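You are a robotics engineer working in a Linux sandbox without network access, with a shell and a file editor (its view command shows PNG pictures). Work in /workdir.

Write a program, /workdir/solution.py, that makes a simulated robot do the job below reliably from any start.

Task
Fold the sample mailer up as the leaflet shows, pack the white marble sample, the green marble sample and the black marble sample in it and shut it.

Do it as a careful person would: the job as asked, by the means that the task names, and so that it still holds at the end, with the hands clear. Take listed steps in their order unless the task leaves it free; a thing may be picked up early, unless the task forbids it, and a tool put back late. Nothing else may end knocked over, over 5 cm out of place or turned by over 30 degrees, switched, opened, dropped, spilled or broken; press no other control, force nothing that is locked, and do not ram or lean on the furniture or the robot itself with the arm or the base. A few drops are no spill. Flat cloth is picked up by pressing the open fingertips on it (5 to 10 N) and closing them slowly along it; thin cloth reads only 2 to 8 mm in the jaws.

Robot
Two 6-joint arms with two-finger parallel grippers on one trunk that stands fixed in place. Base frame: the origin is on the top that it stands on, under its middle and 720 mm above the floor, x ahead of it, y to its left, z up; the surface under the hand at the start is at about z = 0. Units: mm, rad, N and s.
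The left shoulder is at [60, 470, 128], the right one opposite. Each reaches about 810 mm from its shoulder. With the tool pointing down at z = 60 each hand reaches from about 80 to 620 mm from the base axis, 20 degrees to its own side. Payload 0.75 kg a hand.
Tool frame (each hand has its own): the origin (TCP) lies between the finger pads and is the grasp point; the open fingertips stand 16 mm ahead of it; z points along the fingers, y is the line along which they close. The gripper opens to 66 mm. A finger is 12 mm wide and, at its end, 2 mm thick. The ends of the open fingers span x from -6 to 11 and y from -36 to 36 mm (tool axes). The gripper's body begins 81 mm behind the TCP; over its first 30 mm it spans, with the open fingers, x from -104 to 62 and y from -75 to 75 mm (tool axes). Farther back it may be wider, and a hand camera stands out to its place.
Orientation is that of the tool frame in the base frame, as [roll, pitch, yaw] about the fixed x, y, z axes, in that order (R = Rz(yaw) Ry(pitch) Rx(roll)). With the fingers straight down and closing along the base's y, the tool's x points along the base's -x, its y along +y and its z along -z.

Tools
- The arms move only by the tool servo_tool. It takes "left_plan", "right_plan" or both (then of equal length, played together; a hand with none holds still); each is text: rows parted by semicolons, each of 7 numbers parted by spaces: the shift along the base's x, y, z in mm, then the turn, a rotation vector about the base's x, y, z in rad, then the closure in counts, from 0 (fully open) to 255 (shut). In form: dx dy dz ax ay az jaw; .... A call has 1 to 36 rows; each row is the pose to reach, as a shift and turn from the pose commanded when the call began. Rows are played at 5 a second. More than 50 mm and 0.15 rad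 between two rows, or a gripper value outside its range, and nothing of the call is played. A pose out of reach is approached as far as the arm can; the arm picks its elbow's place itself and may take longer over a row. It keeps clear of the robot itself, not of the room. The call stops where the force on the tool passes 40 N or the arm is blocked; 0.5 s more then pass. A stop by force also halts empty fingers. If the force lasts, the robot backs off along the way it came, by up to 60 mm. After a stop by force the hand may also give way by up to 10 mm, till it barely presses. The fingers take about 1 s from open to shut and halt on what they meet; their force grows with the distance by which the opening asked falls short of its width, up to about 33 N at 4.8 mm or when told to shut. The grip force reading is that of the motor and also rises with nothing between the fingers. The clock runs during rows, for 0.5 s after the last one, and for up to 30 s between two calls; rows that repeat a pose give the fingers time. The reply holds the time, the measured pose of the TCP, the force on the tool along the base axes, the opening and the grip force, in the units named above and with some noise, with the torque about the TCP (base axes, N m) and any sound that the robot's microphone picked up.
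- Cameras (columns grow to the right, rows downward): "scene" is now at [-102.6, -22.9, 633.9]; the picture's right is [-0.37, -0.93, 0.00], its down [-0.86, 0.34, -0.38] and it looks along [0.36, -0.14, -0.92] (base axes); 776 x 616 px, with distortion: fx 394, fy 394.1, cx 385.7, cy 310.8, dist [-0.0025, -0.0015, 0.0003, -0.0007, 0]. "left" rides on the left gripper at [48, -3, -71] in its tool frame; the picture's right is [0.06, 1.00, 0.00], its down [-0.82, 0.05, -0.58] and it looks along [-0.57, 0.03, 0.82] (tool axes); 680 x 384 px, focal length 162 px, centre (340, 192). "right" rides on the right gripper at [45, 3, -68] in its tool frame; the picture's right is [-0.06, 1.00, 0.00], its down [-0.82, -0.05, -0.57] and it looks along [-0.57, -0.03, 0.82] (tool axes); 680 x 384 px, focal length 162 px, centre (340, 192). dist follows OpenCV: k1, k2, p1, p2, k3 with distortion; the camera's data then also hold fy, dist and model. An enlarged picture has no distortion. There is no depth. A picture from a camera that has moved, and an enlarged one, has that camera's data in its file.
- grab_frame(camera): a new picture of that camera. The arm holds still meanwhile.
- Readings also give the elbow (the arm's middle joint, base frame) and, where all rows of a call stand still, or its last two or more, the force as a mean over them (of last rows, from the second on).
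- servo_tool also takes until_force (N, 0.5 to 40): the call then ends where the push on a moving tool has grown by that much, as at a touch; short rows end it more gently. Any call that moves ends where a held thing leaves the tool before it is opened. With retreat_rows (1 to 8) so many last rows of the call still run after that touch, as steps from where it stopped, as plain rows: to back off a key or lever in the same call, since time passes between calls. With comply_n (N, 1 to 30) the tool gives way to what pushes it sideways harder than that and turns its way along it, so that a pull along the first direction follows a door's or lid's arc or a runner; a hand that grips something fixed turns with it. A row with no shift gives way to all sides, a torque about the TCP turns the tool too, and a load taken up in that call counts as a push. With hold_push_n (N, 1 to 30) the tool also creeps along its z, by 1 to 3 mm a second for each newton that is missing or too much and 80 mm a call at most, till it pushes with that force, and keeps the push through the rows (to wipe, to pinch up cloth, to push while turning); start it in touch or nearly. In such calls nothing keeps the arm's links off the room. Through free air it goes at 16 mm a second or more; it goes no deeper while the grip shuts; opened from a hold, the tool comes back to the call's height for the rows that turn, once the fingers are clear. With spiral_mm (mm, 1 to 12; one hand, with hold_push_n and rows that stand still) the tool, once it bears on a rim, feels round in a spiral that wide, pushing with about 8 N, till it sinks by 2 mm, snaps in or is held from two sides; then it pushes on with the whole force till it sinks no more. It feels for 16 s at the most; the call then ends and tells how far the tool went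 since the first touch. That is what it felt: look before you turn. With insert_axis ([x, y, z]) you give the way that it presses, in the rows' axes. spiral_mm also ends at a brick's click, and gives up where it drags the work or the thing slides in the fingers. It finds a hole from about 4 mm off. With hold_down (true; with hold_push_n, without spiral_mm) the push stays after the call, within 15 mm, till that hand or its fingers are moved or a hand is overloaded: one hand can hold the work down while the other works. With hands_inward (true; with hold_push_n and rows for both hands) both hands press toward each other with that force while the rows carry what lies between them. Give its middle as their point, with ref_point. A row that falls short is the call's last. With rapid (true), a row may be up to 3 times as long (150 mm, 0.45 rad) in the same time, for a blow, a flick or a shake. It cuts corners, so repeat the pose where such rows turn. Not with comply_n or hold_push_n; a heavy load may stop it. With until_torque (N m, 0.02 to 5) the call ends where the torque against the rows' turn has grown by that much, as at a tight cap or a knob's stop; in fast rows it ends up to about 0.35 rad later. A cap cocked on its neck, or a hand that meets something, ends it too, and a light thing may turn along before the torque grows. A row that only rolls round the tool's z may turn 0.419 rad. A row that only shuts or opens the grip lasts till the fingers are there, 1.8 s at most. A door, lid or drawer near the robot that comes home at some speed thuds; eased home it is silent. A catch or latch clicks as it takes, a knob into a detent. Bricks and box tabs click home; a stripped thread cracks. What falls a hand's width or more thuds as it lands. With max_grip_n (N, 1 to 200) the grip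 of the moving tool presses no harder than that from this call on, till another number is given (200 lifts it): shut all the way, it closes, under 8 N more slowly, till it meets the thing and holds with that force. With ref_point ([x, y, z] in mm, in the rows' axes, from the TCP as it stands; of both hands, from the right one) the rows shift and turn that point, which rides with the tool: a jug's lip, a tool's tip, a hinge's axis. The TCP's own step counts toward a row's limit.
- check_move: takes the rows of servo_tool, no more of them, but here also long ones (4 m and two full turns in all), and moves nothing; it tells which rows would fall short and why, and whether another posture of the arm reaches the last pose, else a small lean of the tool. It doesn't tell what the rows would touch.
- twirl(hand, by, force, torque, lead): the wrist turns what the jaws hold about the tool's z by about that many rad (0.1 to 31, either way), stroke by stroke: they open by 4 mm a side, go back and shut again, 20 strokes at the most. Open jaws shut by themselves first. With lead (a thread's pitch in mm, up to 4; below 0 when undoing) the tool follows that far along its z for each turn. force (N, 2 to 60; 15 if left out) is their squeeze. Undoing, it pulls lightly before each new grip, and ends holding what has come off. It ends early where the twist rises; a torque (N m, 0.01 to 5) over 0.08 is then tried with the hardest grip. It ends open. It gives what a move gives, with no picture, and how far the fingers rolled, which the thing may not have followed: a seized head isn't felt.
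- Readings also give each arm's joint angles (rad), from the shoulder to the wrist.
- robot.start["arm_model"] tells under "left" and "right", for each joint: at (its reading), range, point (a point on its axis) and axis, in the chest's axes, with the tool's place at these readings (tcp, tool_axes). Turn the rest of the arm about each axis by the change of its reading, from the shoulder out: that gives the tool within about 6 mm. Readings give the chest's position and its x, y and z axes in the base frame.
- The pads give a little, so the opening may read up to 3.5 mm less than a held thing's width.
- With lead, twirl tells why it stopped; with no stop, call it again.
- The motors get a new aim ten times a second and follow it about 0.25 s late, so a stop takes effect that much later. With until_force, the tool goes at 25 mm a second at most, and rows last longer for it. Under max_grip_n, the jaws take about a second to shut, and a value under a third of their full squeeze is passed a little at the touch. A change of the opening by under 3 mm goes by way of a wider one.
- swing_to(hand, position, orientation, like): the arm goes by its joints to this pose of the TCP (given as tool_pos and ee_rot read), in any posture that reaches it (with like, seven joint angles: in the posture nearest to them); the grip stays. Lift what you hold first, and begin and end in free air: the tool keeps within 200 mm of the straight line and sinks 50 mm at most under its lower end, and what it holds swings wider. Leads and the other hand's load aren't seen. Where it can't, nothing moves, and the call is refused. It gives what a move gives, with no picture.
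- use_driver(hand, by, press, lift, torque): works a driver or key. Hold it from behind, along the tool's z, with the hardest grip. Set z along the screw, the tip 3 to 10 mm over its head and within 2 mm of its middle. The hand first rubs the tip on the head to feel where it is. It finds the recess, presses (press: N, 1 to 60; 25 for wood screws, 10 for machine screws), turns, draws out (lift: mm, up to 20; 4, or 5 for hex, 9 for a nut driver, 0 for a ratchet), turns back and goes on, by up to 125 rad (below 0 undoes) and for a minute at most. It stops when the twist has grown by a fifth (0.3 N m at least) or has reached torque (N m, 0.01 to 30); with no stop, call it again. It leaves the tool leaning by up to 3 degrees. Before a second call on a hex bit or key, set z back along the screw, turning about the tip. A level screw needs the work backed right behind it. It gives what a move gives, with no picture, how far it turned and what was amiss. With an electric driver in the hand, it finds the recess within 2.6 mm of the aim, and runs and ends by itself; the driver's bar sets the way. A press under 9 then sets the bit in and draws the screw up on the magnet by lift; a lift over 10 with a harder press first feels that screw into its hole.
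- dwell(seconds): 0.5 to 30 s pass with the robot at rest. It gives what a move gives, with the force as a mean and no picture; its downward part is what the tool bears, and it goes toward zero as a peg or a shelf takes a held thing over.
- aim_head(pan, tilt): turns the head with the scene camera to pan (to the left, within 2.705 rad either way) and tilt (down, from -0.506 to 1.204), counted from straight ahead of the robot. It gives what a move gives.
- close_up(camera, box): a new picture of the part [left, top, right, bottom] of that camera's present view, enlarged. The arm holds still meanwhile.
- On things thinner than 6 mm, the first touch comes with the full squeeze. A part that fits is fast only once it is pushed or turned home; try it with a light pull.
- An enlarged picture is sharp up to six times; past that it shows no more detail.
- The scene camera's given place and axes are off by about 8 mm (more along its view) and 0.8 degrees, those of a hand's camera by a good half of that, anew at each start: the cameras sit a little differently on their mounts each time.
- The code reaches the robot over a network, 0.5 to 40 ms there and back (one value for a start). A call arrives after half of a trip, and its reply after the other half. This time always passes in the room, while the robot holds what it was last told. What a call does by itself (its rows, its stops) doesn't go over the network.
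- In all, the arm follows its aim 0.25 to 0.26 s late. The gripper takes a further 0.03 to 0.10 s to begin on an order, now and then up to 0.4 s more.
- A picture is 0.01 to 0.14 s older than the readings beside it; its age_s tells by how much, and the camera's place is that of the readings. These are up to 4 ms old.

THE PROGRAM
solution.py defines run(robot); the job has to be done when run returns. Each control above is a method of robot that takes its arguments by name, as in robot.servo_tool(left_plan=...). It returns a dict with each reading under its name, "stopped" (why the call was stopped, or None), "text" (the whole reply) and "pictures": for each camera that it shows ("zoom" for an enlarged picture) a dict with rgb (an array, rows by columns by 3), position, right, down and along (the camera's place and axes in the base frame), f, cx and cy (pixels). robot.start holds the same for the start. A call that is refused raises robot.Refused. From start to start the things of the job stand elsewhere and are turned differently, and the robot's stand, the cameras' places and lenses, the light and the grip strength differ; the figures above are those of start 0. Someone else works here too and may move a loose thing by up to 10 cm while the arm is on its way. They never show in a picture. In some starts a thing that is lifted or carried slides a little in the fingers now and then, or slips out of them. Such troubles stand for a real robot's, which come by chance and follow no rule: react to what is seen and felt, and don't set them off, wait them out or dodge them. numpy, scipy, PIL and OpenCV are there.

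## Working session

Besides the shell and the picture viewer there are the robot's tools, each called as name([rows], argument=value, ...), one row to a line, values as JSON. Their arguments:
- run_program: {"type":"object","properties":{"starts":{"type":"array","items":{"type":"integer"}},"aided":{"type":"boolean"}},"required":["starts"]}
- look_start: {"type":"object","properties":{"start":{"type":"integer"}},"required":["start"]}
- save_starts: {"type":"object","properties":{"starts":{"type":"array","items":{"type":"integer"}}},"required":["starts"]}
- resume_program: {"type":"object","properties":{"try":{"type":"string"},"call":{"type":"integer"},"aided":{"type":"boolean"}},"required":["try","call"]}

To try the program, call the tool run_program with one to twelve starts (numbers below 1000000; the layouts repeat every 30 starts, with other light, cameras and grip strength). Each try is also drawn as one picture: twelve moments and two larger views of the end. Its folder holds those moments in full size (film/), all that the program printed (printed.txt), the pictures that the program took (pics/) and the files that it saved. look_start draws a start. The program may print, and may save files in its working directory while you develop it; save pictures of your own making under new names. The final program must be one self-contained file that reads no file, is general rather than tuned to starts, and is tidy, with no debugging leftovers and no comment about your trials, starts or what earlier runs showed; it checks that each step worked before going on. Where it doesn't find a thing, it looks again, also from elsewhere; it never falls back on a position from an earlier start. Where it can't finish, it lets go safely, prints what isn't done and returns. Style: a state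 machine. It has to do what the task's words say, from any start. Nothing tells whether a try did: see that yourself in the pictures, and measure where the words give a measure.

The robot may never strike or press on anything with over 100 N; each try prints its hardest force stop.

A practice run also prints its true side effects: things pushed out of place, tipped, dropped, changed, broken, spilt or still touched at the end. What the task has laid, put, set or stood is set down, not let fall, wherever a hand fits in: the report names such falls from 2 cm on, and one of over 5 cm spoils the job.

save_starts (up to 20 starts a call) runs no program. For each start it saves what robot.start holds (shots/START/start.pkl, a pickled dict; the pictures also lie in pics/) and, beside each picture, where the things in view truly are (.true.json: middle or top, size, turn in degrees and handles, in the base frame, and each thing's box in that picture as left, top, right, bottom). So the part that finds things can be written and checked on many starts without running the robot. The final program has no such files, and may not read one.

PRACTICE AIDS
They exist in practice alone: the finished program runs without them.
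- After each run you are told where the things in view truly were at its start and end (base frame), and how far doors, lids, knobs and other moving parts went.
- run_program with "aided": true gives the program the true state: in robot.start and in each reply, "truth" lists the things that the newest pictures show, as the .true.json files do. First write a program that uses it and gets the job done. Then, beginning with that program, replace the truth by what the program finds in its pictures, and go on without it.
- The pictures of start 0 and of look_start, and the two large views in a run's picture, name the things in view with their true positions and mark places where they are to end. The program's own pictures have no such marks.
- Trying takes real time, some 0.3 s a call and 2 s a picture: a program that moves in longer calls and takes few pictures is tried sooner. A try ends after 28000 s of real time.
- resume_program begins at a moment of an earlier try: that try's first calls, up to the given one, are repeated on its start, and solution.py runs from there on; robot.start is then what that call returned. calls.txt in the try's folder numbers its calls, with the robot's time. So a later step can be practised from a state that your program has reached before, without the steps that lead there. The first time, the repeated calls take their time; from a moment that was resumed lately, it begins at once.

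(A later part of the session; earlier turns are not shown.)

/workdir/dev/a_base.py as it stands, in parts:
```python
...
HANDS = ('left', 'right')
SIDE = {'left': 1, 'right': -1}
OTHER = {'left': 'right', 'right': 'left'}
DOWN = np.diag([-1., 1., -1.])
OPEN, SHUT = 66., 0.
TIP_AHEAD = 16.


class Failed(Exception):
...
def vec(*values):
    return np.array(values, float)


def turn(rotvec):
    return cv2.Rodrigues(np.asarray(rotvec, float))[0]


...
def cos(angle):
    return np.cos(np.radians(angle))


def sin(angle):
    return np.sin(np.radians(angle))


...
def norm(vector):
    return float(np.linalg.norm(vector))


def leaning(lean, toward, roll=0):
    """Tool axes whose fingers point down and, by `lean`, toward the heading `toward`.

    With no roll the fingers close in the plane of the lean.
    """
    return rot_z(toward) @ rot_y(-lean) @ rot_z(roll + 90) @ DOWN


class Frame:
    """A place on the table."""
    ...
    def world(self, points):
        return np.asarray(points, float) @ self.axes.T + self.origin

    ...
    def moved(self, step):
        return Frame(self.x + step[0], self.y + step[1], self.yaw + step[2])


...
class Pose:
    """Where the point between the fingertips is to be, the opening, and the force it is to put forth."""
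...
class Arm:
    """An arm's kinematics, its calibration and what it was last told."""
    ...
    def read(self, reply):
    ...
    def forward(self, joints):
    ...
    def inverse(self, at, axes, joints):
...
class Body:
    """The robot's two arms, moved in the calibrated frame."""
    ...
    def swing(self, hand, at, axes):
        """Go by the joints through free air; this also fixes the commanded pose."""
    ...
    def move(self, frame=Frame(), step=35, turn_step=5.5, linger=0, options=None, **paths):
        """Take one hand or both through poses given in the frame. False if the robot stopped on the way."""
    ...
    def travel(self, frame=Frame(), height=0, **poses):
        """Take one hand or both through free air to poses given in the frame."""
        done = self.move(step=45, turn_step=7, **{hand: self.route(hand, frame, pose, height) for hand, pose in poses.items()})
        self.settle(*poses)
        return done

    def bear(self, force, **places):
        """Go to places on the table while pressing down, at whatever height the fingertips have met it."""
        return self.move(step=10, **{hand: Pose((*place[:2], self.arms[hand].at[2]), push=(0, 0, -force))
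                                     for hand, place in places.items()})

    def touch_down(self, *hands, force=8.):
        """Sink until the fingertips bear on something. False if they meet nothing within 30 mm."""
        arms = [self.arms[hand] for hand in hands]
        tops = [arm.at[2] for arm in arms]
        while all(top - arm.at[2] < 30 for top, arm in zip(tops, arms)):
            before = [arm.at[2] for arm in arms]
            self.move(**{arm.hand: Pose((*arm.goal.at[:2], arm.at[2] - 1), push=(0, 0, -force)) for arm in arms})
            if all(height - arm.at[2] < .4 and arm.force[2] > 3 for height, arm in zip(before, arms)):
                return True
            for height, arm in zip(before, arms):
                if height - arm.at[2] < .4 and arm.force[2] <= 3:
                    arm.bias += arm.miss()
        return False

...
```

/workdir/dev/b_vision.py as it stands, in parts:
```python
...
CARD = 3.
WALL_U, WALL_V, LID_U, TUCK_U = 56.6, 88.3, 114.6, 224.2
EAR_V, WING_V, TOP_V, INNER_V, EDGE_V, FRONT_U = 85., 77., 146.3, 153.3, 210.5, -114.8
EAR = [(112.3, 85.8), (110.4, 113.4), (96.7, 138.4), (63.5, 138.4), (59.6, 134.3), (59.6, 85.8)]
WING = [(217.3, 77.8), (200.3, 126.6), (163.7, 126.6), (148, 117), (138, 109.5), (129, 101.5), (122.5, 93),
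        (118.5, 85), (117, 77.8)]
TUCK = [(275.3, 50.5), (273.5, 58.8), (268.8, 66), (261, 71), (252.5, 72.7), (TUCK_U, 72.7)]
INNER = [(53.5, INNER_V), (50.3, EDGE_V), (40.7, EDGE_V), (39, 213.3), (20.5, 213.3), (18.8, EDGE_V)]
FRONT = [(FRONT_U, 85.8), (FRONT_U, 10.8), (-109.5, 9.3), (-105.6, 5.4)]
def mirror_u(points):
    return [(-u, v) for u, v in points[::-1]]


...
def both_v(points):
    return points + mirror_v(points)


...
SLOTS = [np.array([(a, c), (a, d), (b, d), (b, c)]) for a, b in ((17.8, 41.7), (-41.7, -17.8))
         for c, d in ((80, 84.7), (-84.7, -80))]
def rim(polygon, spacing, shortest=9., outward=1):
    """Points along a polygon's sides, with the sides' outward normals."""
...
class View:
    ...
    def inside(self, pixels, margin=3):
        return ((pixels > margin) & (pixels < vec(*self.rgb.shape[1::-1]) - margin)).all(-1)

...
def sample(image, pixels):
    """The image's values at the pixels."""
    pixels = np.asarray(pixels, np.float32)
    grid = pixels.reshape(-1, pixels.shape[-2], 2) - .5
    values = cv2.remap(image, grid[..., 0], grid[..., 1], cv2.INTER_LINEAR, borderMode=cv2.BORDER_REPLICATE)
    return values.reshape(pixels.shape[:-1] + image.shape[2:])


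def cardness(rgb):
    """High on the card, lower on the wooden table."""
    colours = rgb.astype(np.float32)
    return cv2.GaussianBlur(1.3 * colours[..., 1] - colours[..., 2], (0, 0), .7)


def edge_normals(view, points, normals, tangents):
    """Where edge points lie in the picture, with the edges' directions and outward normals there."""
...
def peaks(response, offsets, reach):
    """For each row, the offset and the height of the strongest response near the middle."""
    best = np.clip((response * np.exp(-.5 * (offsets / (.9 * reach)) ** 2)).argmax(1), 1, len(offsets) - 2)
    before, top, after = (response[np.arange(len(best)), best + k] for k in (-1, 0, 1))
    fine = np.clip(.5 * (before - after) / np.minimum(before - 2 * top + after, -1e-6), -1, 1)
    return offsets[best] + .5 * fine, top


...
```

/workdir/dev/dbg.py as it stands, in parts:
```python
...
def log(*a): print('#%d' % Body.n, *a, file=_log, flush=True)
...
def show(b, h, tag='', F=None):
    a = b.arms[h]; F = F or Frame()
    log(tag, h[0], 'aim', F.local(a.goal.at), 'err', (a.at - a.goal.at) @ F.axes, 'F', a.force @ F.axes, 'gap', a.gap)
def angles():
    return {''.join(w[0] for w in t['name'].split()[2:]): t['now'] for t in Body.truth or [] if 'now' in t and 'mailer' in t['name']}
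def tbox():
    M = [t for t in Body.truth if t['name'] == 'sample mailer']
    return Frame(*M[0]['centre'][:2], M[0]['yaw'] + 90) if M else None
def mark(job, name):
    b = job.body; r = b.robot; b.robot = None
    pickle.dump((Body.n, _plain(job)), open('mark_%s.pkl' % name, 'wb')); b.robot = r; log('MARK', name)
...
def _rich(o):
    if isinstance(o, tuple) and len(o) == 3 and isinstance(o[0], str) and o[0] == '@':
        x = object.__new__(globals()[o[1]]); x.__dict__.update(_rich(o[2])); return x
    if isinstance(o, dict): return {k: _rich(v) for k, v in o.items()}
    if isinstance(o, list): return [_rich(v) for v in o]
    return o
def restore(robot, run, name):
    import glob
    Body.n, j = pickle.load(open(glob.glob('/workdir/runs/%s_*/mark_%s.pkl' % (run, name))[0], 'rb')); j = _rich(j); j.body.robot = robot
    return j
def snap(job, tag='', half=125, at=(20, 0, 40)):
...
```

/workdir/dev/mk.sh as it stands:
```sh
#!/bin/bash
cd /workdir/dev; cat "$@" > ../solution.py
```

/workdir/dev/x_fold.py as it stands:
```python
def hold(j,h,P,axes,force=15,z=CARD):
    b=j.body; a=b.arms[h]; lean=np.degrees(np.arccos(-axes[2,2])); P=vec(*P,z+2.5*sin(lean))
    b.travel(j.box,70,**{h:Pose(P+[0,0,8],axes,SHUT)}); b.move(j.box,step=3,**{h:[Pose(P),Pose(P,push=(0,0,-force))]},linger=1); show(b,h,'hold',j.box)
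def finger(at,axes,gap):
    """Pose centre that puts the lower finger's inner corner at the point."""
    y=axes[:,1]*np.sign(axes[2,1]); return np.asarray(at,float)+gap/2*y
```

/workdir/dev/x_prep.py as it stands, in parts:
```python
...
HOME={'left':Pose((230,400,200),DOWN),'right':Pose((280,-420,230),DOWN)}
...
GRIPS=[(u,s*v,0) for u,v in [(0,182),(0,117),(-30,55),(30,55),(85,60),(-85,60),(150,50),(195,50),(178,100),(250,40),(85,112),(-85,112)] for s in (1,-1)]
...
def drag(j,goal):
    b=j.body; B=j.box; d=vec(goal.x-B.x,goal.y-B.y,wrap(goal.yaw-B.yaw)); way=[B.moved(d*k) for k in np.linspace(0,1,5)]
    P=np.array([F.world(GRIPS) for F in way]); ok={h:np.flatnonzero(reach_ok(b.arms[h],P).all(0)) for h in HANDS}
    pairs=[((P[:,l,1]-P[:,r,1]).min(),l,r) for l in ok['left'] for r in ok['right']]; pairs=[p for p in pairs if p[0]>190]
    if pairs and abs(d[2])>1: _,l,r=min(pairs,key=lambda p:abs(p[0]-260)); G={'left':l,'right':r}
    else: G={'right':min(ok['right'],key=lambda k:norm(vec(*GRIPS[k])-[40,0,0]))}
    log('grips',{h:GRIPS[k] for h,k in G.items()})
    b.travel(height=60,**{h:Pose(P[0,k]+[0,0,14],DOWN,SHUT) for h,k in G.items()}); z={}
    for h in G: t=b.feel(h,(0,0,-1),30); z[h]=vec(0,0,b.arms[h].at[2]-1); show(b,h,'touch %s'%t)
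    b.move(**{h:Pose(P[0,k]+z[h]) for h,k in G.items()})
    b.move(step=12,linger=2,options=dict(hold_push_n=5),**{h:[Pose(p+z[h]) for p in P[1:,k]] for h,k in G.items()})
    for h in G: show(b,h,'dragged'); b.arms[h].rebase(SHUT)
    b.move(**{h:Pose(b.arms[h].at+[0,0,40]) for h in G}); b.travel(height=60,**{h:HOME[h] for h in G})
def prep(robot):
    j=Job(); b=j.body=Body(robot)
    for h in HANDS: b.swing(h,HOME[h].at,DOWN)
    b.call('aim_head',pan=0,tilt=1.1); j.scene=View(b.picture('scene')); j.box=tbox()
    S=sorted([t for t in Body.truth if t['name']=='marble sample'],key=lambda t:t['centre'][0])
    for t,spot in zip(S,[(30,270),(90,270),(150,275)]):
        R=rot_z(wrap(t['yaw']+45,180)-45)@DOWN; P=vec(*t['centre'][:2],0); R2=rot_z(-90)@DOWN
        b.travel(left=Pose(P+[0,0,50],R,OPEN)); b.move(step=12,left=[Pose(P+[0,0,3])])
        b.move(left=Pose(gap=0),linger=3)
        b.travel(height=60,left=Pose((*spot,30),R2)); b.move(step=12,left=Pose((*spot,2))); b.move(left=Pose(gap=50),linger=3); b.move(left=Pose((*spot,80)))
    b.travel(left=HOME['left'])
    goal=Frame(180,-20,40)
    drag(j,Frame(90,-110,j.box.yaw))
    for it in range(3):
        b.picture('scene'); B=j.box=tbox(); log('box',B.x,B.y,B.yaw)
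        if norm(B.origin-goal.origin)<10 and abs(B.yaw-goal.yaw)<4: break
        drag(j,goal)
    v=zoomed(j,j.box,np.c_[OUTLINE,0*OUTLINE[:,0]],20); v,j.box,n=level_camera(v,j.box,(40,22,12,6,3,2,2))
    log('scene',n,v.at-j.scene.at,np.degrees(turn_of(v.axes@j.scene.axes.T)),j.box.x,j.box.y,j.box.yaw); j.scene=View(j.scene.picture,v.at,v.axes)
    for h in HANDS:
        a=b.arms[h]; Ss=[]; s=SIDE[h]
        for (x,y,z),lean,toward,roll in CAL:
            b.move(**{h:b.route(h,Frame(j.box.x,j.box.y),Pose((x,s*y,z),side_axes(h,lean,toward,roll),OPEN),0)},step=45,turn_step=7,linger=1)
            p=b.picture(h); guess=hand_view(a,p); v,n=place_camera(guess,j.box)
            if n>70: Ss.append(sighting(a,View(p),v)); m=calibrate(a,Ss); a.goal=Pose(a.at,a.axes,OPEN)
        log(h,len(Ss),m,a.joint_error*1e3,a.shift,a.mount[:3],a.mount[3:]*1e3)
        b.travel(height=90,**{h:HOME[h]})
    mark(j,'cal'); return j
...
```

```bash
cd /workdir; python3 - <<'E'
s=open('dev/a_base.py').read()
old=s[s.index("    def bear(self"):s.index("    def touch_down(self")]
new='''    def bear(self, force, **places):
        """Slide to places on the table while pressing down, at whatever height the fingertips have met it."""
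        paths = {}
        for hand, place in places.items():
            arm = self.arms[hand]
            way = vec(*(place - arm.goal.at)[:2], 0)
            push = force * (SLIDING_FRICTION * way / max(norm(way), 3) - vec(0, 0, 1))
            paths[hand] = [Pose(vec(*arm.goal.at[:2], arm.at[2]) + share * way, push=push) for share in (.2, 1)]
        return self.move(step=12, **paths)

'''
s=s.replace(old,new).replace("TIP_AHEAD = 16.\n","TIP_AHEAD = 16.\nSLIDING_FRICTION = .55\n"); open('dev/a_base.py','w').write(s)
s=open('dev/x_prep.py').read()
old=s[s.index("    b.travel(height=60,**{h:Pose(P[0,k]"):s.index("def prep(")]
new='''    b.travel(height=60,**{h:Pose(P[0,k]+[0,0,12],DOWN,SHUT) for h,k in G.items()})
    t=b.touch_down(*G); n=1+int(max(norm(P[-1,k]-P[0,k]) for k in G.values())/35)
    for i in range(1,n+1):
        if not b.bear(9,**{h:B.moved(d*i/n).world(GRIPS[k]) for h,k in G.items()}): break
        log(' '.join('%s%s'%(h[0],b.arms[h].force) for h in G))
    b.move(**{h:Pose(b.arms[h].goal.at) for h in G})
    for h in G: b.arms[h].bias[:]=0
    b.travel(height=60,**{h:HOME[h] for h in G})
'''
s=s.replace(old,new); open('dev/x_prep.py','w').write(s)
E
cat > dev/c_model.py <<'E'


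# ---------------------------------------------------------------- the mailer, folded any way

def panel_table():
    """For each panel: its parent, a point of its crease, the way it points when flat, and its outline."""
    panels = {
        'base': (None, (0, 0), (1, 0), both_v([(WALL_U, WALL_V), (-WALL_U, WALL_V)])),
        'front': ('base', (-WALL_U, 0), (-1, 0), both_v([(-WALL_U, 85.8)] + FRONT)),
        'back': ('base', (WALL_U, 0), (1, 0), both_v([(LID_U, 85.8), (WALL_U, 85.8)])),
        'lid': ('back', (LID_U, 0), (1, 0), both_v([(TUCK_U, 77.8), (LID_U, 77.8)])),
        'tuck': ('lid', (TUCK_U, 0), (1, 0), both_v(TUCK))}
    for hand, side in SIDE.items():
        for name, parent, crease, outline in (
                ('front ear', 'front', EAR_V, mirror_u(EAR)), ('back ear', 'back', EAR_V, EAR),
                ('wing', 'lid', WING_V, WING),
                ('outer', 'base', WALL_V, [(58, WALL_V), (58, TOP_V), (-58, TOP_V), (-58, WALL_V)]),
                ('top', hand + ' outer', TOP_V, [(54, TOP_V), (54, INNER_V), (-54, INNER_V), (-54, TOP_V)]),
                ('inner', hand + ' top', INNER_V, INNER + mirror_u(INNER))):
            panels[hand + ' ' + name] = parent, (0, side * crease), (0, side), [(u, side * v) for u, v in outline]
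    return panels


PANELS = panel_table()
NAMES = list(PANELS)
LAYOUT_CORNER = vec(-130, -230)


def layout_map():
    """The flat blank at a pixel a millimetre, each panel marked with its number, the rest with -1."""
    labels = np.full((460, 420), -1, np.int32)
    for number, (*_, outline) in enumerate(PANELS.values()):
        cv2.fillPoly(labels, [np.round((np.array(outline) - LAYOUT_CORNER) * 8).astype(np.int32)], number, shift=3)
    return labels


LAYOUT = layout_map()


def panel_at(points):
    cells = np.clip(np.round(points[..., :2] - LAYOUT_CORNER), 0, (419, 459)).astype(int)
    return LAYOUT[cells[..., 1], cells[..., 0]]


def edge_table():
    """Points along all edges, with their outward normals, their panels and the panels beyond them."""
    parts = []
    for number, (*_, outline) in enumerate(PANELS.values()):
        points, normals = rim(outline, 4, 8)
        parts.append((points, normals, np.full(len(points), number), panel_at(points + 1.3 * normals)))
    for slot in SLOTS:
        points, normals = rim(slot, 4, 4, -1)
        parts.append((points, normals, np.zeros(len(points), int), np.full(len(points), -1)))
    points, normals, owners, beyond = (np.concatenate(part) for part in zip(*parts))
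    beyond[beyond == owners] = -1
    return np.c_[points, np.full(len(points), CARD / 2)], np.c_[normals, np.zeros(len(points))], owners, beyond


EDGE_POINTS, EDGE_NORMALS, EDGE_OWNERS, EDGE_BEYOND = edge_table()


class Mailer:
    """The mailer's place and the angles of its creases."""

    def __init__(self, frame, angles=None):
        self.frame, self.angles = frame, dict(angles or dict.fromkeys(NAMES[1:], 0.))

    def bent(self, changes):
        return Mailer(self.frame, {**self.angles, **changes})

    def placing(self):
        """For each panel the rotation and the offset that take its flat points to the table's frame."""
        placed = {'base': (self.frame.axes, self.frame.origin)}
        for name, (parent, crease, way, _) in PANELS.items():
            if parent:
                axes, offset = placed[parent]
                step, pivot = turn(np.radians(self.angles[name]) * vec(way[1], -way[0], 0)), vec(*crease, CARD / 2)
                placed[name] = axes @ step, axes @ (pivot - step @ pivot) + offset
        return tuple(np.array(part) for part in zip(*placed.values()))

    def first_hit(self, eye, points):
        """The panel that the ray to each point meets first (-1 for none), and how far before the point."""
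        axes, offsets = self.placing()
        eyes = np.einsum('pij,pi->pj', axes, eye - offsets)[:, None]
        rays = (points - eye) @ axes
        share = (CARD / 2 - eyes[..., 2]) / np.where(np.abs(rays[..., 2]) < 1e-6, 1e-6, rays[..., 2])
        hit = (panel_at(eyes + share[..., None] * rays) == np.arange(len(axes))[:, None]) & (share > 0)
        share = np.where(hit, share, np.inf)
        return np.where(hit.any(0), share.argmin(0), -1), (1 - share.min(0)) * np.linalg.norm(points - eye, axis=1)

    def edges(self, eye):
        """All edge points on the face turned to the eye, with their normals and tangents."""
        axes, offsets = (part[EDGE_OWNERS] for part in self.placing())
        points = np.einsum('nij,nj->ni', axes, EDGE_POINTS) + offsets
        normals = np.einsum('nij,nj->ni', axes, EDGE_NORMALS)
        faces = axes[:, :, 2] * np.sign(((eye - points) * axes[:, :, 2]).sum(1))[:, None]
        return points + CARD / 2 * faces, normals, np.cross(normals, faces), faces

    def in_sight(self, eye):
        """Which edge points the mailer itself does not hide, and which of them stand against the table."""
        points, normals, _, faces = self.edges(eye)
        points = points - CARD / 2 * faces
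        panel, before = self.first_hit(eye, points - 2 * normals)
        seen = (panel == EDGE_OWNERS) | (before < 1)
        panel, before = self.first_hit(eye, points + 4 * normals)
        return seen & (before < 8), panel < 0


def track_flat(view, mailer, reaches=(14, 7, 3, 2)):
    """Fit the mailer's place to the edges that lie on the table. Returns it and how many points agree."""
    image = cardness(view.rgb)
    for reach in reaches:
        points, normals, tangents, _ = mailer.edges(view.at)
        seen, alone = mailer.in_sight(view.at)
        use = seen & (alone | (np.arange(len(seen)) >= len(seen) - 48)) & (EDGE_BEYOND < 0) & (points[:, 2] < 4)
        points, normals, tangents = points[use], normals[use], tangents[use]
        pixels, along, across = edge_normals(view, points, normals, tangents)
        offsets = np.arange(-reach - 1, reach + 1.01, .5)
        line = pixels[:, None] + offsets[:, None] * across[:, None]
        profile = sum(sample(image, line + k * along[:, None]) for k in (-1, 0, 1)) / 3
        offset, height = peaks(profile[:, :-4] - profile[:, 4:], offsets[2:-2], reach)
        good = view.inside(pixels) & (height > 5)
        found, local, frame = (pixels + offset[:, None] * across)[good], mailer.frame.local(points[good]), mailer.frame
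        for k in range(6):
            now = view.pixels(frame.world(local))
            miss = ((found - now) * across[good]).sum(1)
            slopes = np.stack([((view.pixels(frame.moved(.01 * unit).world(local)) - now) * across[good]).sum(1) / .01
                               for unit in np.eye(3)], 1)
            scale = max(.5, reach / 3 * .75 ** k)
            weighted = slopes.T / (1 + (miss / scale) ** 2) ** (2 if k else 1)
            frame = frame.moved(np.linalg.solve(weighted @ slopes + 1e-3 * np.eye(3), weighted @ miss))
        mailer = Mailer(frame, mailer.angles)
    return mailer, int((np.abs(miss) < 1).sum())
E
cat >> dev/x_fold.py <<'E'
ABBR={'fw':'front','bw':'back','l':'lid','tf':'tuck'}
for h in HANDS: ABBR.update({h[0]+k:h+' '+v for k,v in dict(fe='front ear',be='back ear',lw='wing',ow='outer',wt='top',iw='inner').items()})
def relook(j,tag='',half=170,at=(20,0,40),guess=None):
    d=snap(j,tag,half,at); v=_rich(pickle.load(open('z%03d.pkl'%Body.n,'rb'))[0])
    if not hasattr(j,'ang'): j.ang=dict.fromkeys(NAMES[1:],0.)
    j.ang.update({ABBR[k]:x for k,x in d.items()}); T=tbox()
    F=Frame(T.x-10.3,T.y+5.8,T.yaw+.2) if T else guess or j.box
    m,n=track_flat(v,Mailer(F,j.ang))
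    j.box=m.frame if n>50 and norm(m.frame.origin-F.origin)<(3 if T else 20) else F
    log('   box %.1f %.1f %.1f n=%d (fit-truth %s %.1f)'%(j.box.x,j.box.y,j.box.yaw,n,(m.frame.origin-F.origin)[:2],m.frame.yaw-F.yaw)); return d
def slide_to(j,goal):
    for it in range(3):
        if norm(j.box.origin-goal.origin)<8 and abs(j.box.yaw-goal.yaw)<3: break
        drag(j,goal); relook(j,'slid',220,(60,0,0),goal)
E
cat > dev/e9.py <<'E'
def run(robot):
    j=restore(robot,'018','cal'); b=j.body
    slide_to(j,Frame(130,-10,5)); slide_to(j,Frame(175,-20,40)); mark(j,'A')
    hold(j,'right',(-30,-20),leaning(45,60,180),18)
    h='left'; R=leaning(45,180,0); relook(j,'held',200,(60,0,40))
    def P(r,t,N=0,T=0): return Pose(finger((WALL_U+r*cos(t),0,1.7+r*sin(t)),R,40),R,40,push=(-N*cos(t)-T*sin(t),0,-N*sin(t)+T*cos(t)))
    b.travel(j.box,70,left=Pose(finger((287,0,8),R,40),R,40)); log(b.arms[h].joints)
    b.move(j.box,step=3,left=[P(229,0,0,-2),P(219,0,0,-2),P(219,0,4,-2)],linger=1); show(b,h,'edge',j.box); snap(j,'',50,(260,0,10))
    for t in (1.5,3,6,12,20,30,40):
        b.move(j.box,step=6,left=P(219,t,4,1)); show(b,h,t,j.box); snap(j,'',70 if t<5 else 150,(200,0,10) if t<5 else (100,0,40))
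E
dev/mk.sh a_base.py b_vision.py c_model.py dbg.py x_prep.py x_fold.py e9.py
```

```text
(no output)
```

resume_program(try="018_start29", call=126, aided=true)

```text
start 29: the program ran to its end; ended at 322 s after 99 calls; force stops 2, the hardest at 40 N; side effects: mailer is still touched; picture: runs/021_start29/film.png
truly, at the start (base frame, mm): sample mailer middle [56.0, -273.0, 2.0], turned -98.0 degrees; marble sample middle [264.0, -22.0, 8.0], turned -92.0 degrees; sample mailer inside top [60.0, -274.0, 3.0], turned -98.0 degrees; marble sample middle [400.0, -10.0, 8.0], turned -176.0 degrees; marble sample middle [221.0, 112.0, 8.0], turned -149.0 degrees; tumbler barrel middle [415.0, 425.0, 50.0], turned -90.0 degrees; thumb nut middle [395.0, 315.0, 8.0], turned 90.0 degrees; barrel lid middle [295.0, 315.0, 13.0], turned -90.0 degrees; tumbler frame middle [365.0, 663.0, 48.0], turned -90.0 degrees; leaflet middle [628.0, 640.0, 133.0], turned -90.0 degrees; sample mailer tuck flap middle [303.0, -308.0, 2.0], turned to -0.0 degrees (shut 90.0, open 0.0); leaflet middle [510.0, -277.0, 133.0], turned -85.0 degrees; sample mailer right lid wing middle [211.0, -394.0, 2.0], turned to 0.0 degrees (shut 90.0, open 0.0); sample mailer lid middle [223.0, -297.0, 2.0], turned to -0.0 degrees (shut 90.0, open 0.0); sample mailer right back ear middle [124.0, -394.0, 2.0], turned to 0.0 degrees (shut 90.0, open 0.0); sample mailer back wall middle [140.0, -285.0, 2.0], turned to -0.0 degrees (shut 90.0, open 0.0)
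truly, at the end (base frame, mm): sample mailer middle [187.0, -23.0, 2.0], turned -51.0 degrees; marble sample middle [93.0, 268.0, 8.0], turned -91.0 degrees; sample mailer inside top [190.0, -20.0, 3.0], turned -51.0 degrees; marble sample middle [152.0, 277.0, 8.0], turned 90.0 degrees; marble sample middle [33.0, 275.0, 8.0], turned 90.0 degrees; sample mailer front wall middle [120.0, -76.0, 2.0], turned to 0.2 degrees (shut 90.0, open 0.0); sample mailer right front ear middle [190.0, -161.0, 2.0], turned to 0.1 degrees (shut 90.0, open 0.0); sample mailer right outer wall middle [261.0, -114.0, 2.0], turned to 0.1 degrees (shut 90.0, open 0.0); sample mailer right wall top middle [281.0, -140.0, 2.0], turned to -0.2 degrees (shut 90.0, open 0.0); sample mailer back wall middle [253.0, 31.0, 2.0], turned to 0.0 degrees (shut 90.0, open 0.0); sample mailer tuck flap middle [381.0, 134.0, 8.0], turned to 0.3 degrees (shut 90.0, open 0.0); sample mailer right back ear middle [321.0, -55.0, 2.0], turned to 0.4 degrees (shut 90.0, open 0.0); sample mailer left front ear middle [52.0, 10.0, 2.0], turned to 0.3 degrees (shut 90.0, open 0.0); sample mailer lid middle [318.0, 83.0, 4.0], turned to 2.8 degrees (shut 90.0, open 0.0); sample mailer left outer wall middle [113.0, 68.0, 2.0], turned to 0.0 degrees (shut 90.0, open 0.0); sample mailer right inner wall middle [301.0, -164.0, 2.0], turned to 0.2 degrees (shut 90.0, open 0.0)
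truly, parts that move: sample mailer tuck flap turns from 90 (shut) to 0 (open) degrees: -0 at the start, -0.1 to 5.4 on the way, 0.3 at the end; sample mailer right lid wing turns from 90 (shut) to 0 (open) degrees: 0 at the start, -0.1 to 0.3 on the way, 0.3 at the end; sample mailer lid turns from 90 (shut) to 0 (open) degrees: -0 at the start, -0 to 19.7 on the way, 2.8 at the end; sample mailer right back ear turns from 90 (shut) to 0 (open) degrees: 0 at the start, 0 to 0.4 on the way, 0.4 at the end; sample mailer back wall turns from 90 (shut) to 0 (open) degrees: -0 at the start, -0 to 14.2 on the way, 0 at the end; sample mailer left inner wall turns from 90 (shut) to 0 (open) degrees: 0 at the start, 0 to 0.2 on the way, 0.1 at the end; sample mailer left outer wall turns from 90 (shut) to 0 (open) degrees: 0 at the start, -0.1 to 0.1 on the way, 0 at the end; sample mailer right inner wall turns from 90 (shut) to 0 (open) degrees: 0 at the start, 0 to 0.3 on the way, 0.2 at the end
```

```bash
/workdir/dev/L
```

```text
/workdir/runs/021_start29
#126 grips {'left': (0, 117, 0), 'right': (0, -182, 0)}
#134 l[ 6.8 -4.  11. ] r[-5.3  2.6 11.1]
#135 l[ 7.  -1.7 11.7] r[-8.7 -1.  17. ]
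#136 l[ 6.3 -1.8 11.5] r[-8.8 -4.4 17.5]
#137 l[ 5.6  0.1 10.7] r[-8.  -5.1 17.5]
#143 slid [(151.0, -12.0, 2.0, -4.0, 0)] 
#143    box 139.7 -6.7 -3.6 n=323 (fit-truth [-1.  -0.5] 0.2)
#143 grips {'left': (0, 182, 0), 'right': (178, -100, 0)}
#150 l[ 5.1  0.  11.2] r[-4.8 -9.4 15. ]
#151 l[ 5.2  0.8 10.2] r[-2.5 -9.7 16.3]
#157 slid [(146.0, -15.0, 2.0, 4.0, 0)] 
#157    box 134.5 -9.4 4.7 n=306 (fit-truth [-1.2 -0.2] 0.5)
#157 grips {'left': (195, 50, 0), 'right': (0, -182, 0)}
#165 l[ 1.6 -7.1 10.3] r[-9.1 -3.  17.2]
#166 !! stopped in row 3 (right hand): the force on the tool passed its limit at 40 N (the readings are from after the stop); the commanded pose is now the measured one
#172 slid [(159.0, -10.0, 2.0, 14.0, 0)] 
#172    box 146.8 -4.6 14.7 n=284 (fit-truth [-1.9 -0.4] 0.5)
#172 grips {'left': (85, 112, 0), 'right': (-85, -112, 0)}
#180 l[ 5.9 -0.3 12.6] r[-4.7  2.3 10.4]
#181 l[ 6.7  1.6 12.4] r[-8.7 -1.3 16.6]
#182 l[ 6.2  6.6 15.8] r[-9.  -3.1 16.5]
#188 slid [(185.0, -21.0, 2.0, 35.0, 0)] 
#188    box 173.4 -15.4 35.1 n=268 (fit-truth [-1.3 -0.2] -0.1)
#188 grips {'left': (250, -40, 0), 'right': (0, -182, 0)}
#195 l[ 4.1 -4.7  8.6] r[-7.8 -4.  14.2]
#201 slid [(187.0, -22.0, 2.0, 39.0, 0)] 
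#201    box 175.6 -16.5 39.5 n=256 (fit-truth [-1.1 -0.3] 0.3)
#201 MARK A
#205 hold r aim [-30.  -20.    4.8] err [-3.1 -1.5 -2.1] F [ 6.6  5.8 19.3] gap 0.0
#206 held [(187.0, -22.0, 2.0, 39.0, 0)] 
#206    box 175.6 -16.8 39.6 n=204 (fit-truth [-1.1 -0.6] 0.4)
#209 [ 0.5  0.7  1.4  0.7  1.5 -0.6]
#210 edge l aim [261.5   0.   15.8] err [0.  0.6 3.6] F [ 6.  -1.1  1. ] gap 40.9
#211  [(187.0, -22.0, 2.0, 39.0, 0)] 
#212 1.5 l aim [261.4   0.   21.6] err [0.1 1.  2.9] F [ 5.3 -0.2 -2.1] gap 40.5
#213  [(187.0, -22.0, 2.0, 39.0, 0)] bw=1 l=1
#214 3 l aim [261.2   0.   27.3] err [-0.3  1.   2.7] F [ 4.6  0.6 -1.8] gap 40.5
#215  [(187.0, -23.0, 2.0, 39.0, 0)] bw=2 l=2
#216 6 l aim [260.3   0.   38.7] err [-0.5  0.6  2.8] F [ 5.2  1.6 -1.7] gap 40.8
#217  [(187.0, -23.0, 2.0, 39.0, 0)] bw=3 l=4 tf=1
#218 12 l aim [256.7   0.   61.4] err [-0.8  0.5  2.4] F [ 4.2  1.2 -0.7] gap 40.5
#219  [(187.0, -23.0, 2.0, 39.0, 0)] bw=6 l=7 tf=2
#220 20 l aim [248.3   0.   90.7] err [-2.   0.6  3.3] F [ 4.1 -1.  -0.7] gap 40.5
#221  [(187.0, -23.0, 2.0, 39.0, 0)] bw=11 l=11 tf=4
#222 30 l aim [232.1   0.  125.3] err [-4.1  0.7  2.4] F [ 3.8 -0.7 -1.2] gap 40.4
#223  [(187.0, -23.0, 2.0, 39.0, 0)] bw=14 l=20 tf=5
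#224 !! stopped in row 3 (right hand): the force on the tool passed its limit at 40 N (the readings are from after the stop); the commanded pose is now the measured one
#224 40 l aim [221.9   1.2 133.9] err [0. 0. 0.] F [-1.3  3.4  0.1] gap 40.3
#225  [(187.0, -23.0, 2.0, 39.0, 0)] l=3
```

```bash
cd /workdir; cat >> dev/dbg.py <<'E'
_play = Body.play
def _p(s, rows, options):
    d = _play(s, rows, options)
    with open('loads.pkl', 'ab') as f:
        for h, a in s.arms.items():
            if d and not a.unsure:
                q = a.inverse(a.read_at, a.read_axes, a.joints); qc = a.inverse(*a.told, q); _, R, Jm = a.forward(q)
                pickle.dump(dict(n=Body.n, h=h, moved=h in rows, q=q, qc=qc, head=a.heading.copy(), push=a.goal.push, F=a.force, tau=-(Jm[:3].T @ a.force * 1e-3 + Jm[3:].T @ a.torque), err=a.at - a.goal.at, J=Jm, R=R), f)
    return d
Body.play = _p
_read = Arm.read
def _r(s, reply): s.torque = vec(*reply[s.hand + '_ft_torque']); _read(s, reply)
Arm.read = _r
E
cat >> dev/x_fold.py <<'E'
def lift_edge(j,h,hinge,toward,L,upto,lean=40,roll=0,gap=30,N=5,T=3,steps=None,dbg=True):
    """hinge: point of the crease in line with the finger; toward: heading from the edge to the crease."""
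    b=j.body; R=leaning(lean,toward,roll); d=vec(cos(toward),sin(toward),0); Z=vec(0,0,1); H=vec(*hinge,1.6)
    def P(r,t,N=0,T=0):
        out=-d*cos(t)+Z*sin(t); up=d*sin(t)+Z*cos(t)
        return Pose(finger(H+r*out,R,gap),R,gap,push=-N*out+T*up)
    b.travel(j.box,60,**{h:Pose(P(L+9,0).at+[0,0,8],R,gap)})
    b.move(j.box,step=3,**{h:[P(L+9,0,0,-3),P(L,0,0,-3),P(L,0,N,-3)]},linger=1); show(b,h,'edge',j.box)
    t0=0
    for t in steps or [upto]:
        b.move(j.box,step=4,**{h:[P(L,x,N,T*min(1,x/12+.01)) for x in np.linspace(t0,t,2+int((t-t0)/8))[1:]]}); t0=t
        if dbg: show(b,h,t,j.box); log('      hold',b.arms[OTHER[h]].force,b.arms[OTHER[h]].at); snap(j,'',70,H-L/2*d)
    b.move(j.box,step=6,**{h:[P(L,upto),P(L+12,upto)]})
def unhold(j,h,up=25):
    b=j.body; a=b.arms[h]; b.move(**{h:[Pose(a.goal.at),Pose(a.goal.at+[0,0,6]),Pose(a.goal.at+[0,0,6]-up*a.axes[:,2])]})
E
cat > dev/e9.py <<'E'
def run(robot):
    j=restore(robot,'021','A'); b=j.body
    for h in HANDS: b.swing(h,HOME[h].at,DOWN)
    hold(j,'right',(180,10),leaning(35,55,180),14)
    lift_edge(j,'left',(182,WING_V),-90,49.6,62,steps=[6,15,30,45,62],T=2)
    unhold(j,'right'); relook(j,'wing',200,(60,0,40)); mark(j,'wing')
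    hold(j,'right',(-30,-10),leaning(45,55,180),14)
    h='left'; R=leaning(50,-90,0)
    def P(r,t,v,T=0,R=R,gap=0,off=0): return Pose(vec(WALL_U+r*cos(t),v,2+r*sin(t))+off*vec(sin(t),0,-cos(t)),R,gap,push=(-T*sin(t),0,T*cos(t)))
    b.travel(j.box,40,left=Pose((182,140,8),R,0))
    for k,p in enumerate([P(125,0,100),P(125,4,92,1),P(125,12,80,1.5),P(120,25,60,1.5),P(115,45,45,1.5,off=5),P(110,70,40,1.5,off=8),P(110,90,40,1.5,off=8),P(110,105,40,1.5,off=8),P(110,120,40,1.5,off=8)]):
        b.move(j.box,step=8,left=p); show(b,h,k,j.box); log('      hold',b.arms['right'].force,b.arms['right'].at); snap(j,'',150,(60,0,60))
    mark(j,'b120')
E
dev/mk.sh a_base.py b_vision.py c_model.py dbg.py x_prep.py x_fold.py e9.py
```

```text
(no output)
```

resume_program(try="021_start29", call=201, aided=true)

```text
start 29: the program ran to its end; ended at 341 s after 45 calls; force stops 1, the hardest at 40 N; side effects: mailer is still touched; picture: runs/022_start29/film.png
truly, at the start (base frame, mm): sample mailer middle [56.0, -273.0, 2.0], turned -98.0 degrees; marble sample middle [264.0, -22.0, 8.0], turned -92.0 degrees; sample mailer inside top [60.0, -274.0, 3.0], turned -98.0 degrees; marble sample middle [400.0, -10.0, 8.0], turned -176.0 degrees; marble sample middle [221.0, 112.0, 8.0], turned -149.0 degrees; tumbler barrel middle [415.0, 425.0, 50.0], turned -90.0 degrees; thumb nut middle [395.0, 315.0, 8.0], turned 90.0 degrees; barrel lid middle [295.0, 315.0, 13.0], turned -90.0 degrees; tumbler frame middle [365.0, 663.0, 48.0], turned -90.0 degrees; leaflet middle [628.0, 640.0, 133.0], turned -90.0 degrees; sample mailer tuck flap middle [303.0, -308.0, 2.0], turned to -0.0 degrees (shut 90.0, open 0.0); leaflet middle [510.0, -277.0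, 133.0], turned -85.0 degrees; sample mailer right lid wing middle [211.0, -394.0, 2.0], turned to 0.0 degrees (shut 90.0, open 0.0); sample mailer lid middle [223.0, -297.0, 2.0], turned to -0.0 degrees (shut 90.0, open 0.0); sample mailer right back ear middle [124.0, -394.0, 2.0], turned to 0.0 degrees (shut 90.0, open 0.0); sample mailer back wall middle [140.0, -285.0, 2.0], turned to -0.0 degrees (shut 90.0, open 0.0)
truly, at the end (base frame, mm): sample mailer middle [187.0, -22.0, 2.0], turned -51.0 degrees; marble sample middle [93.0, 268.0, 8.0], turned -91.0 degrees; sample mailer inside top [190.0, -19.0, 3.0], turned -51.0 degrees; marble sample middle [152.0, 277.0, 8.0], turned 90.0 degrees; marble sample middle [33.0, 275.0, 8.0], turned 90.0 degrees; sample mailer front wall middle [121.0, -75.0, 2.0], turned to 0.1 degrees (shut 90.0, open 0.0); sample mailer right front ear middle [191.0, -160.0, 2.0], turned to 0.0 degrees (shut 90.0, open 0.0); sample mailer right outer wall middle [261.0, -113.0, 2.0], turned to 0.1 degrees (shut 90.0, open 0.0); sample mailer back wall middle [254.0, 32.0, 2.0], turned to -0.0 degrees (shut 90.0, open 0.0); sample mailer left front ear middle [53.0, 11.0, 2.0], turned to 0.3 degrees (shut 90.0, open 0.0); sample mailer right wall top middle [281.0, -138.0, 2.0], turned to -0.2 degrees (shut 90.0, open 0.0); sample mailer left outer wall middle [113.0, 70.0, 2.0], turned to 0.0 degrees (shut 90.0, open 0.0); sample mailer right back ear middle [322.0, -54.0, 2.0], turned to 0.4 degrees (shut 90.0, open 0.0); sample mailer left back ear middle [184.0, 117.0, 2.0], turned to 0.2 degrees (shut 90.0, open 0.0); sample mailer right inner wall middle [301.0, -163.0, 2.0], turned to 0.2 degrees (shut 90.0, open 0.0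); sample mailer left wall top middle [93.0, 95.0, 2.0], turned to -0.0 degrees (shut 90.0, open 0.0)
truly, parts that move: sample mailer tuck flap turns from 90 (shut) to 0 (open) degrees: -0 at the start, -0.1 to 0.3 on the way, 0.1 at the end; sample mailer right lid wing turns from 90 (shut) to 0 (open) degrees: 0 at the start, -0.1 to 0.3 on the way, 0.3 at the end; sample mailer lid turns from 90 (shut) to 0 (open) degrees: -0 at the start, -0 to -0 on the way, 0 at the end; sample mailer right back ear turns from 90 (shut) to 0 (open) degrees: 0 at the start, 0 to 0.4 on the way, 0.4 at the end; sample mailer back wall turns from 90 (shut) to 0 (open) degrees: -0 at the start, -0 to -0 on the way, -0 at the end; sample mailer left inner wall turns from 90 (shut) to 0 (open) degrees: 0 at the start, 0 to 0.2 on the way, 0.1 at the end; sample mailer left outer wall turns from 90 (shut) to 0 (open) degrees: 0 at the start, -0.1 to 0.1 on the way, 0 at the end; sample mailer right inner wall turns from 90 (shut) to 0 (open) degrees: 0 at the start, 0 to 0.3 on the way, 0.2 at the end
```

```bash
/workdir/dev/L 70 150
```

```text
/workdir/runs/022_start29
#208 hold r aim [180.   10.    4.4] err [-1.4 -1.2 -1.2] F [-1.5 -0.7 26. ] gap 0.0
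#209 !! left hand out of reach, approached as far as the arm can: row 13 (row 13: joint 6 at its end (1 is at the shoulder); short by 27.0 mm and 0.01
#210 !! left hand out of reach, approached as far as the arm can: row 3 (row 3: joint 6 at its end (1 is at the shoulder); short by 5.0 mm and 0.0 rad
#210 edge l aim [183.  124.   37.2] err [0. 0. 0.] F [ 0.3 -0.6 -0.2] gap 30.5
#211 !! left hand out of reach, approached as far as the arm can: row 2 (row 2: joint 6 at its end (1 is at the shoulder); short by 5.0 mm and 0.0 rad
#211 6 l aim [181.  121.6  36.6] err [0. 0. 0.] F [0.5 2.2 0. ] gap 30.5
#211       hold [-0.2  0.  26.3] [307.8 104.    3.2]
#212  [(187.0, -22.0, 2.0, 39.0, 0)] 
#213 !! left hand out of reach, approached as far as the arm can: row 2 (row 2: joint 6 at its end (1 is at the shoulder); short by 5.0 mm and 0.017 r
#213 15 l aim [181.6 118.5  35.9] err [0. 0. 0.] F [ 0.2  1.7 -0.5] gap 30.5
#213       hold [ 0.2 -0.2 26.4] [307.8 104.    3.2]
#214  [(187.0, -22.0, 2.0, 39.0, 0)] 
#215 !! left hand out of reach, approached as far as the arm can: row 3 (row 3: joint 6 at its end (1 is at the shoulder); short by 4.0 mm and 0.017 r
#215 30 l aim [183.4 103.1  43.6] err [0. 0. 0.] F [-0.2  2.4  0.4] gap 30.5
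#215       hold [-0.3  0.7 25.5] [307.8 104.    3.2]
#216  [(187.0, -22.0, 2.0, 39.0, 0)] 
#217 45 l aim [182.  100.6  46.3] err [ 1.8 -9.8  8. ] F [-0.3  0.4 -0.3] gap 30.5
#217       hold [-0.3  0.  25.9] [307.8 104.    3.2]
#218  [(187.0, -22.0, 2.0, 39.0, 0)] 
#219 62 l aim [182.   88.8  55. ] err [ 2.8 -7.6  3.9] F [0.2 2.8 0.2] gap 30.5
#219       hold [-0.8  1.9 25.5] [307.8 104.    3.2]
#220  [(187.0, -22.0, 2.0, 39.0, 0)] 
#223 wing [(187.0, -22.0, 2.0, 39.0, 0)] 
#223    box 175.8 -16.3 39.5 n=213 (fit-truth [-0.9 -0.1] 0.3)
#223 MARK wing
#227 hold r aim [-30.  -10.    4.8] err [-2.7 -0.1 -2.2] F [ 4.5  2.5 16.2] gap 0.0
#228 !! left hand out of reach, approached as far as the arm can: row 3 (row 3: joint 6 at its end (1 is at the shoulder); short by 17.0 mm and 0.017 
#229 !! left hand out of reach, approached as far as the arm can: row 1 (row 1: joint 6 at its end (1 is at the shoulder); short by 8.0 mm and 0.017 r
#229 0 l aim [183.2  99.   59.1] err [0. 0. 0.] F [ 0.4 -0.2  0.9] gap 0.0
#229       hold [ 2.5  4.7 17.5] [157.  -44.9   2.5]
#230  [(187.0, -22.0, 2.0, 39.0, 0)] 
#231 !! left hand out of reach, approached as far as the arm can: row 1 (row 1: joint 6 at its end (1 is at the shoulder); short by 7.0 mm and 0.017 r
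#231 1 l aim [183.2 100.1  56.6] err [0. 0. 0.] F [ 0.8  0.6 -0.6] gap 0.0
#231       hold [ 2.4  4.9 18.2] [156.9 -45.    2.5]
#232  [(187.0, -22.0, 2.0, 39.0, 0)] 
#233 !! left hand out of reach, approached as far as the arm can: row 1 (row 1: joint 6 at its end (1 is at the shoulder); short by 7.0 mm and 0.017 r
#233 2 l aim [183.1 100.5  55.3] err [0. 0. 0.] F [0.5 1.  0.6] gap 0.0
#233       hold [ 2.4  5.4 18.2] [156.8 -45.    2.5]
#234  [(187.0, -22.0, 2.0, 39.0, 0)] 
#235 !! left hand out of reach, approached as far as the arm can: row 1 (row 1: joint 6 at its end (1 is at the shoulder); short by 6.0 mm and 0.017 r
#235 3 l aim [181.4  97.4  56.6] err [0. 0. 0.] F [1.6 1.6 0.9] gap 0.0
#235       hold [ 2.6  4.7 17.8] [156.8 -45.    2.5]
#236  [(187.0, -22.0, 2.0, 39.0, 0)] 
#237 !! left hand out of reach, approached as far as the arm can: row 3 (row 3: joint 6 at its end (1 is at the shoulder); short by 7.0 mm and 0.017 r
#237 4 l aim [170.4  81.1  68.9] err [0. 0. 0.] F [ 0.6  2.2 -0.6] gap 0.0
#237       hold [ 2.5  4.7 17.8] [156.8 -45.1   2.4]
#238  [(187.0, -22.0, 2.0, 39.0, 0)] 
#239 !! left hand out of reach, approached as far as the arm can: row 7 (row 7: joint 6 at its end (1 is at the shoulder); short by 8.0 mm and 0.017 r
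#239 5 l aim [129.2  53.3  96.9] err [0. 0. 0.] F [ 1.2  2.5 -0.2] gap 0.0
#239       hold [ 2.6  3.9 17.8] [156.8 -45.1   2.4]
#240  [(187.0, -22.0, 2.0, 39.0, 0)] 
#241 !! left hand out of reach, approached as far as the arm can: row 6 (row 6: joint 6 at its end (1 is at the shoulder); short by 9.0 mm and 0.017 r
#241 6 l aim [ 88.6  39.5 114.7] err [0. 0. 0.] F [1.2 1.6 1. ] gap 0.0
#241       hold [ 2.3  4.8 17.9] [156.8 -45.1   2.4]
#242  [(187.0, -22.0, 2.0, 39.0, 0)] 
#243 !! left hand out of reach, approached as far as the arm can: row 4 (row 4: joint 6 at its end (1 is at the shoulder); short by 9.0 mm and 0.017 r
#243 7 l aim [ 61.4  34.8 122.8] err [0. 0. 0.] F [1.8 1.4 0. ] gap 0.0
#243       hold [ 2.3  4.3 17.8] [156.7 -45.2   2.4]
#244  [(187.0, -22.0, 2.0, 39.0, 0)] 
#245 !! left hand out of reach, approached as far as the arm can: row 2 (row 2: joint 6 at its end (1 is at the shoulder); short by 8.0 mm and 0.0 rad
#245 8 l aim [ 50.   30.6 129.6] err [0. 0. 0.] F [ 1.4  1.9 -0.5] gap 0.0
#245       hold [ 1.8  5.1 16.9] [156.8 -45.2   2.4]
#246  [(187.0, -22.0, 2.0, 39.0, 0)] 
#246 MARK b120
```

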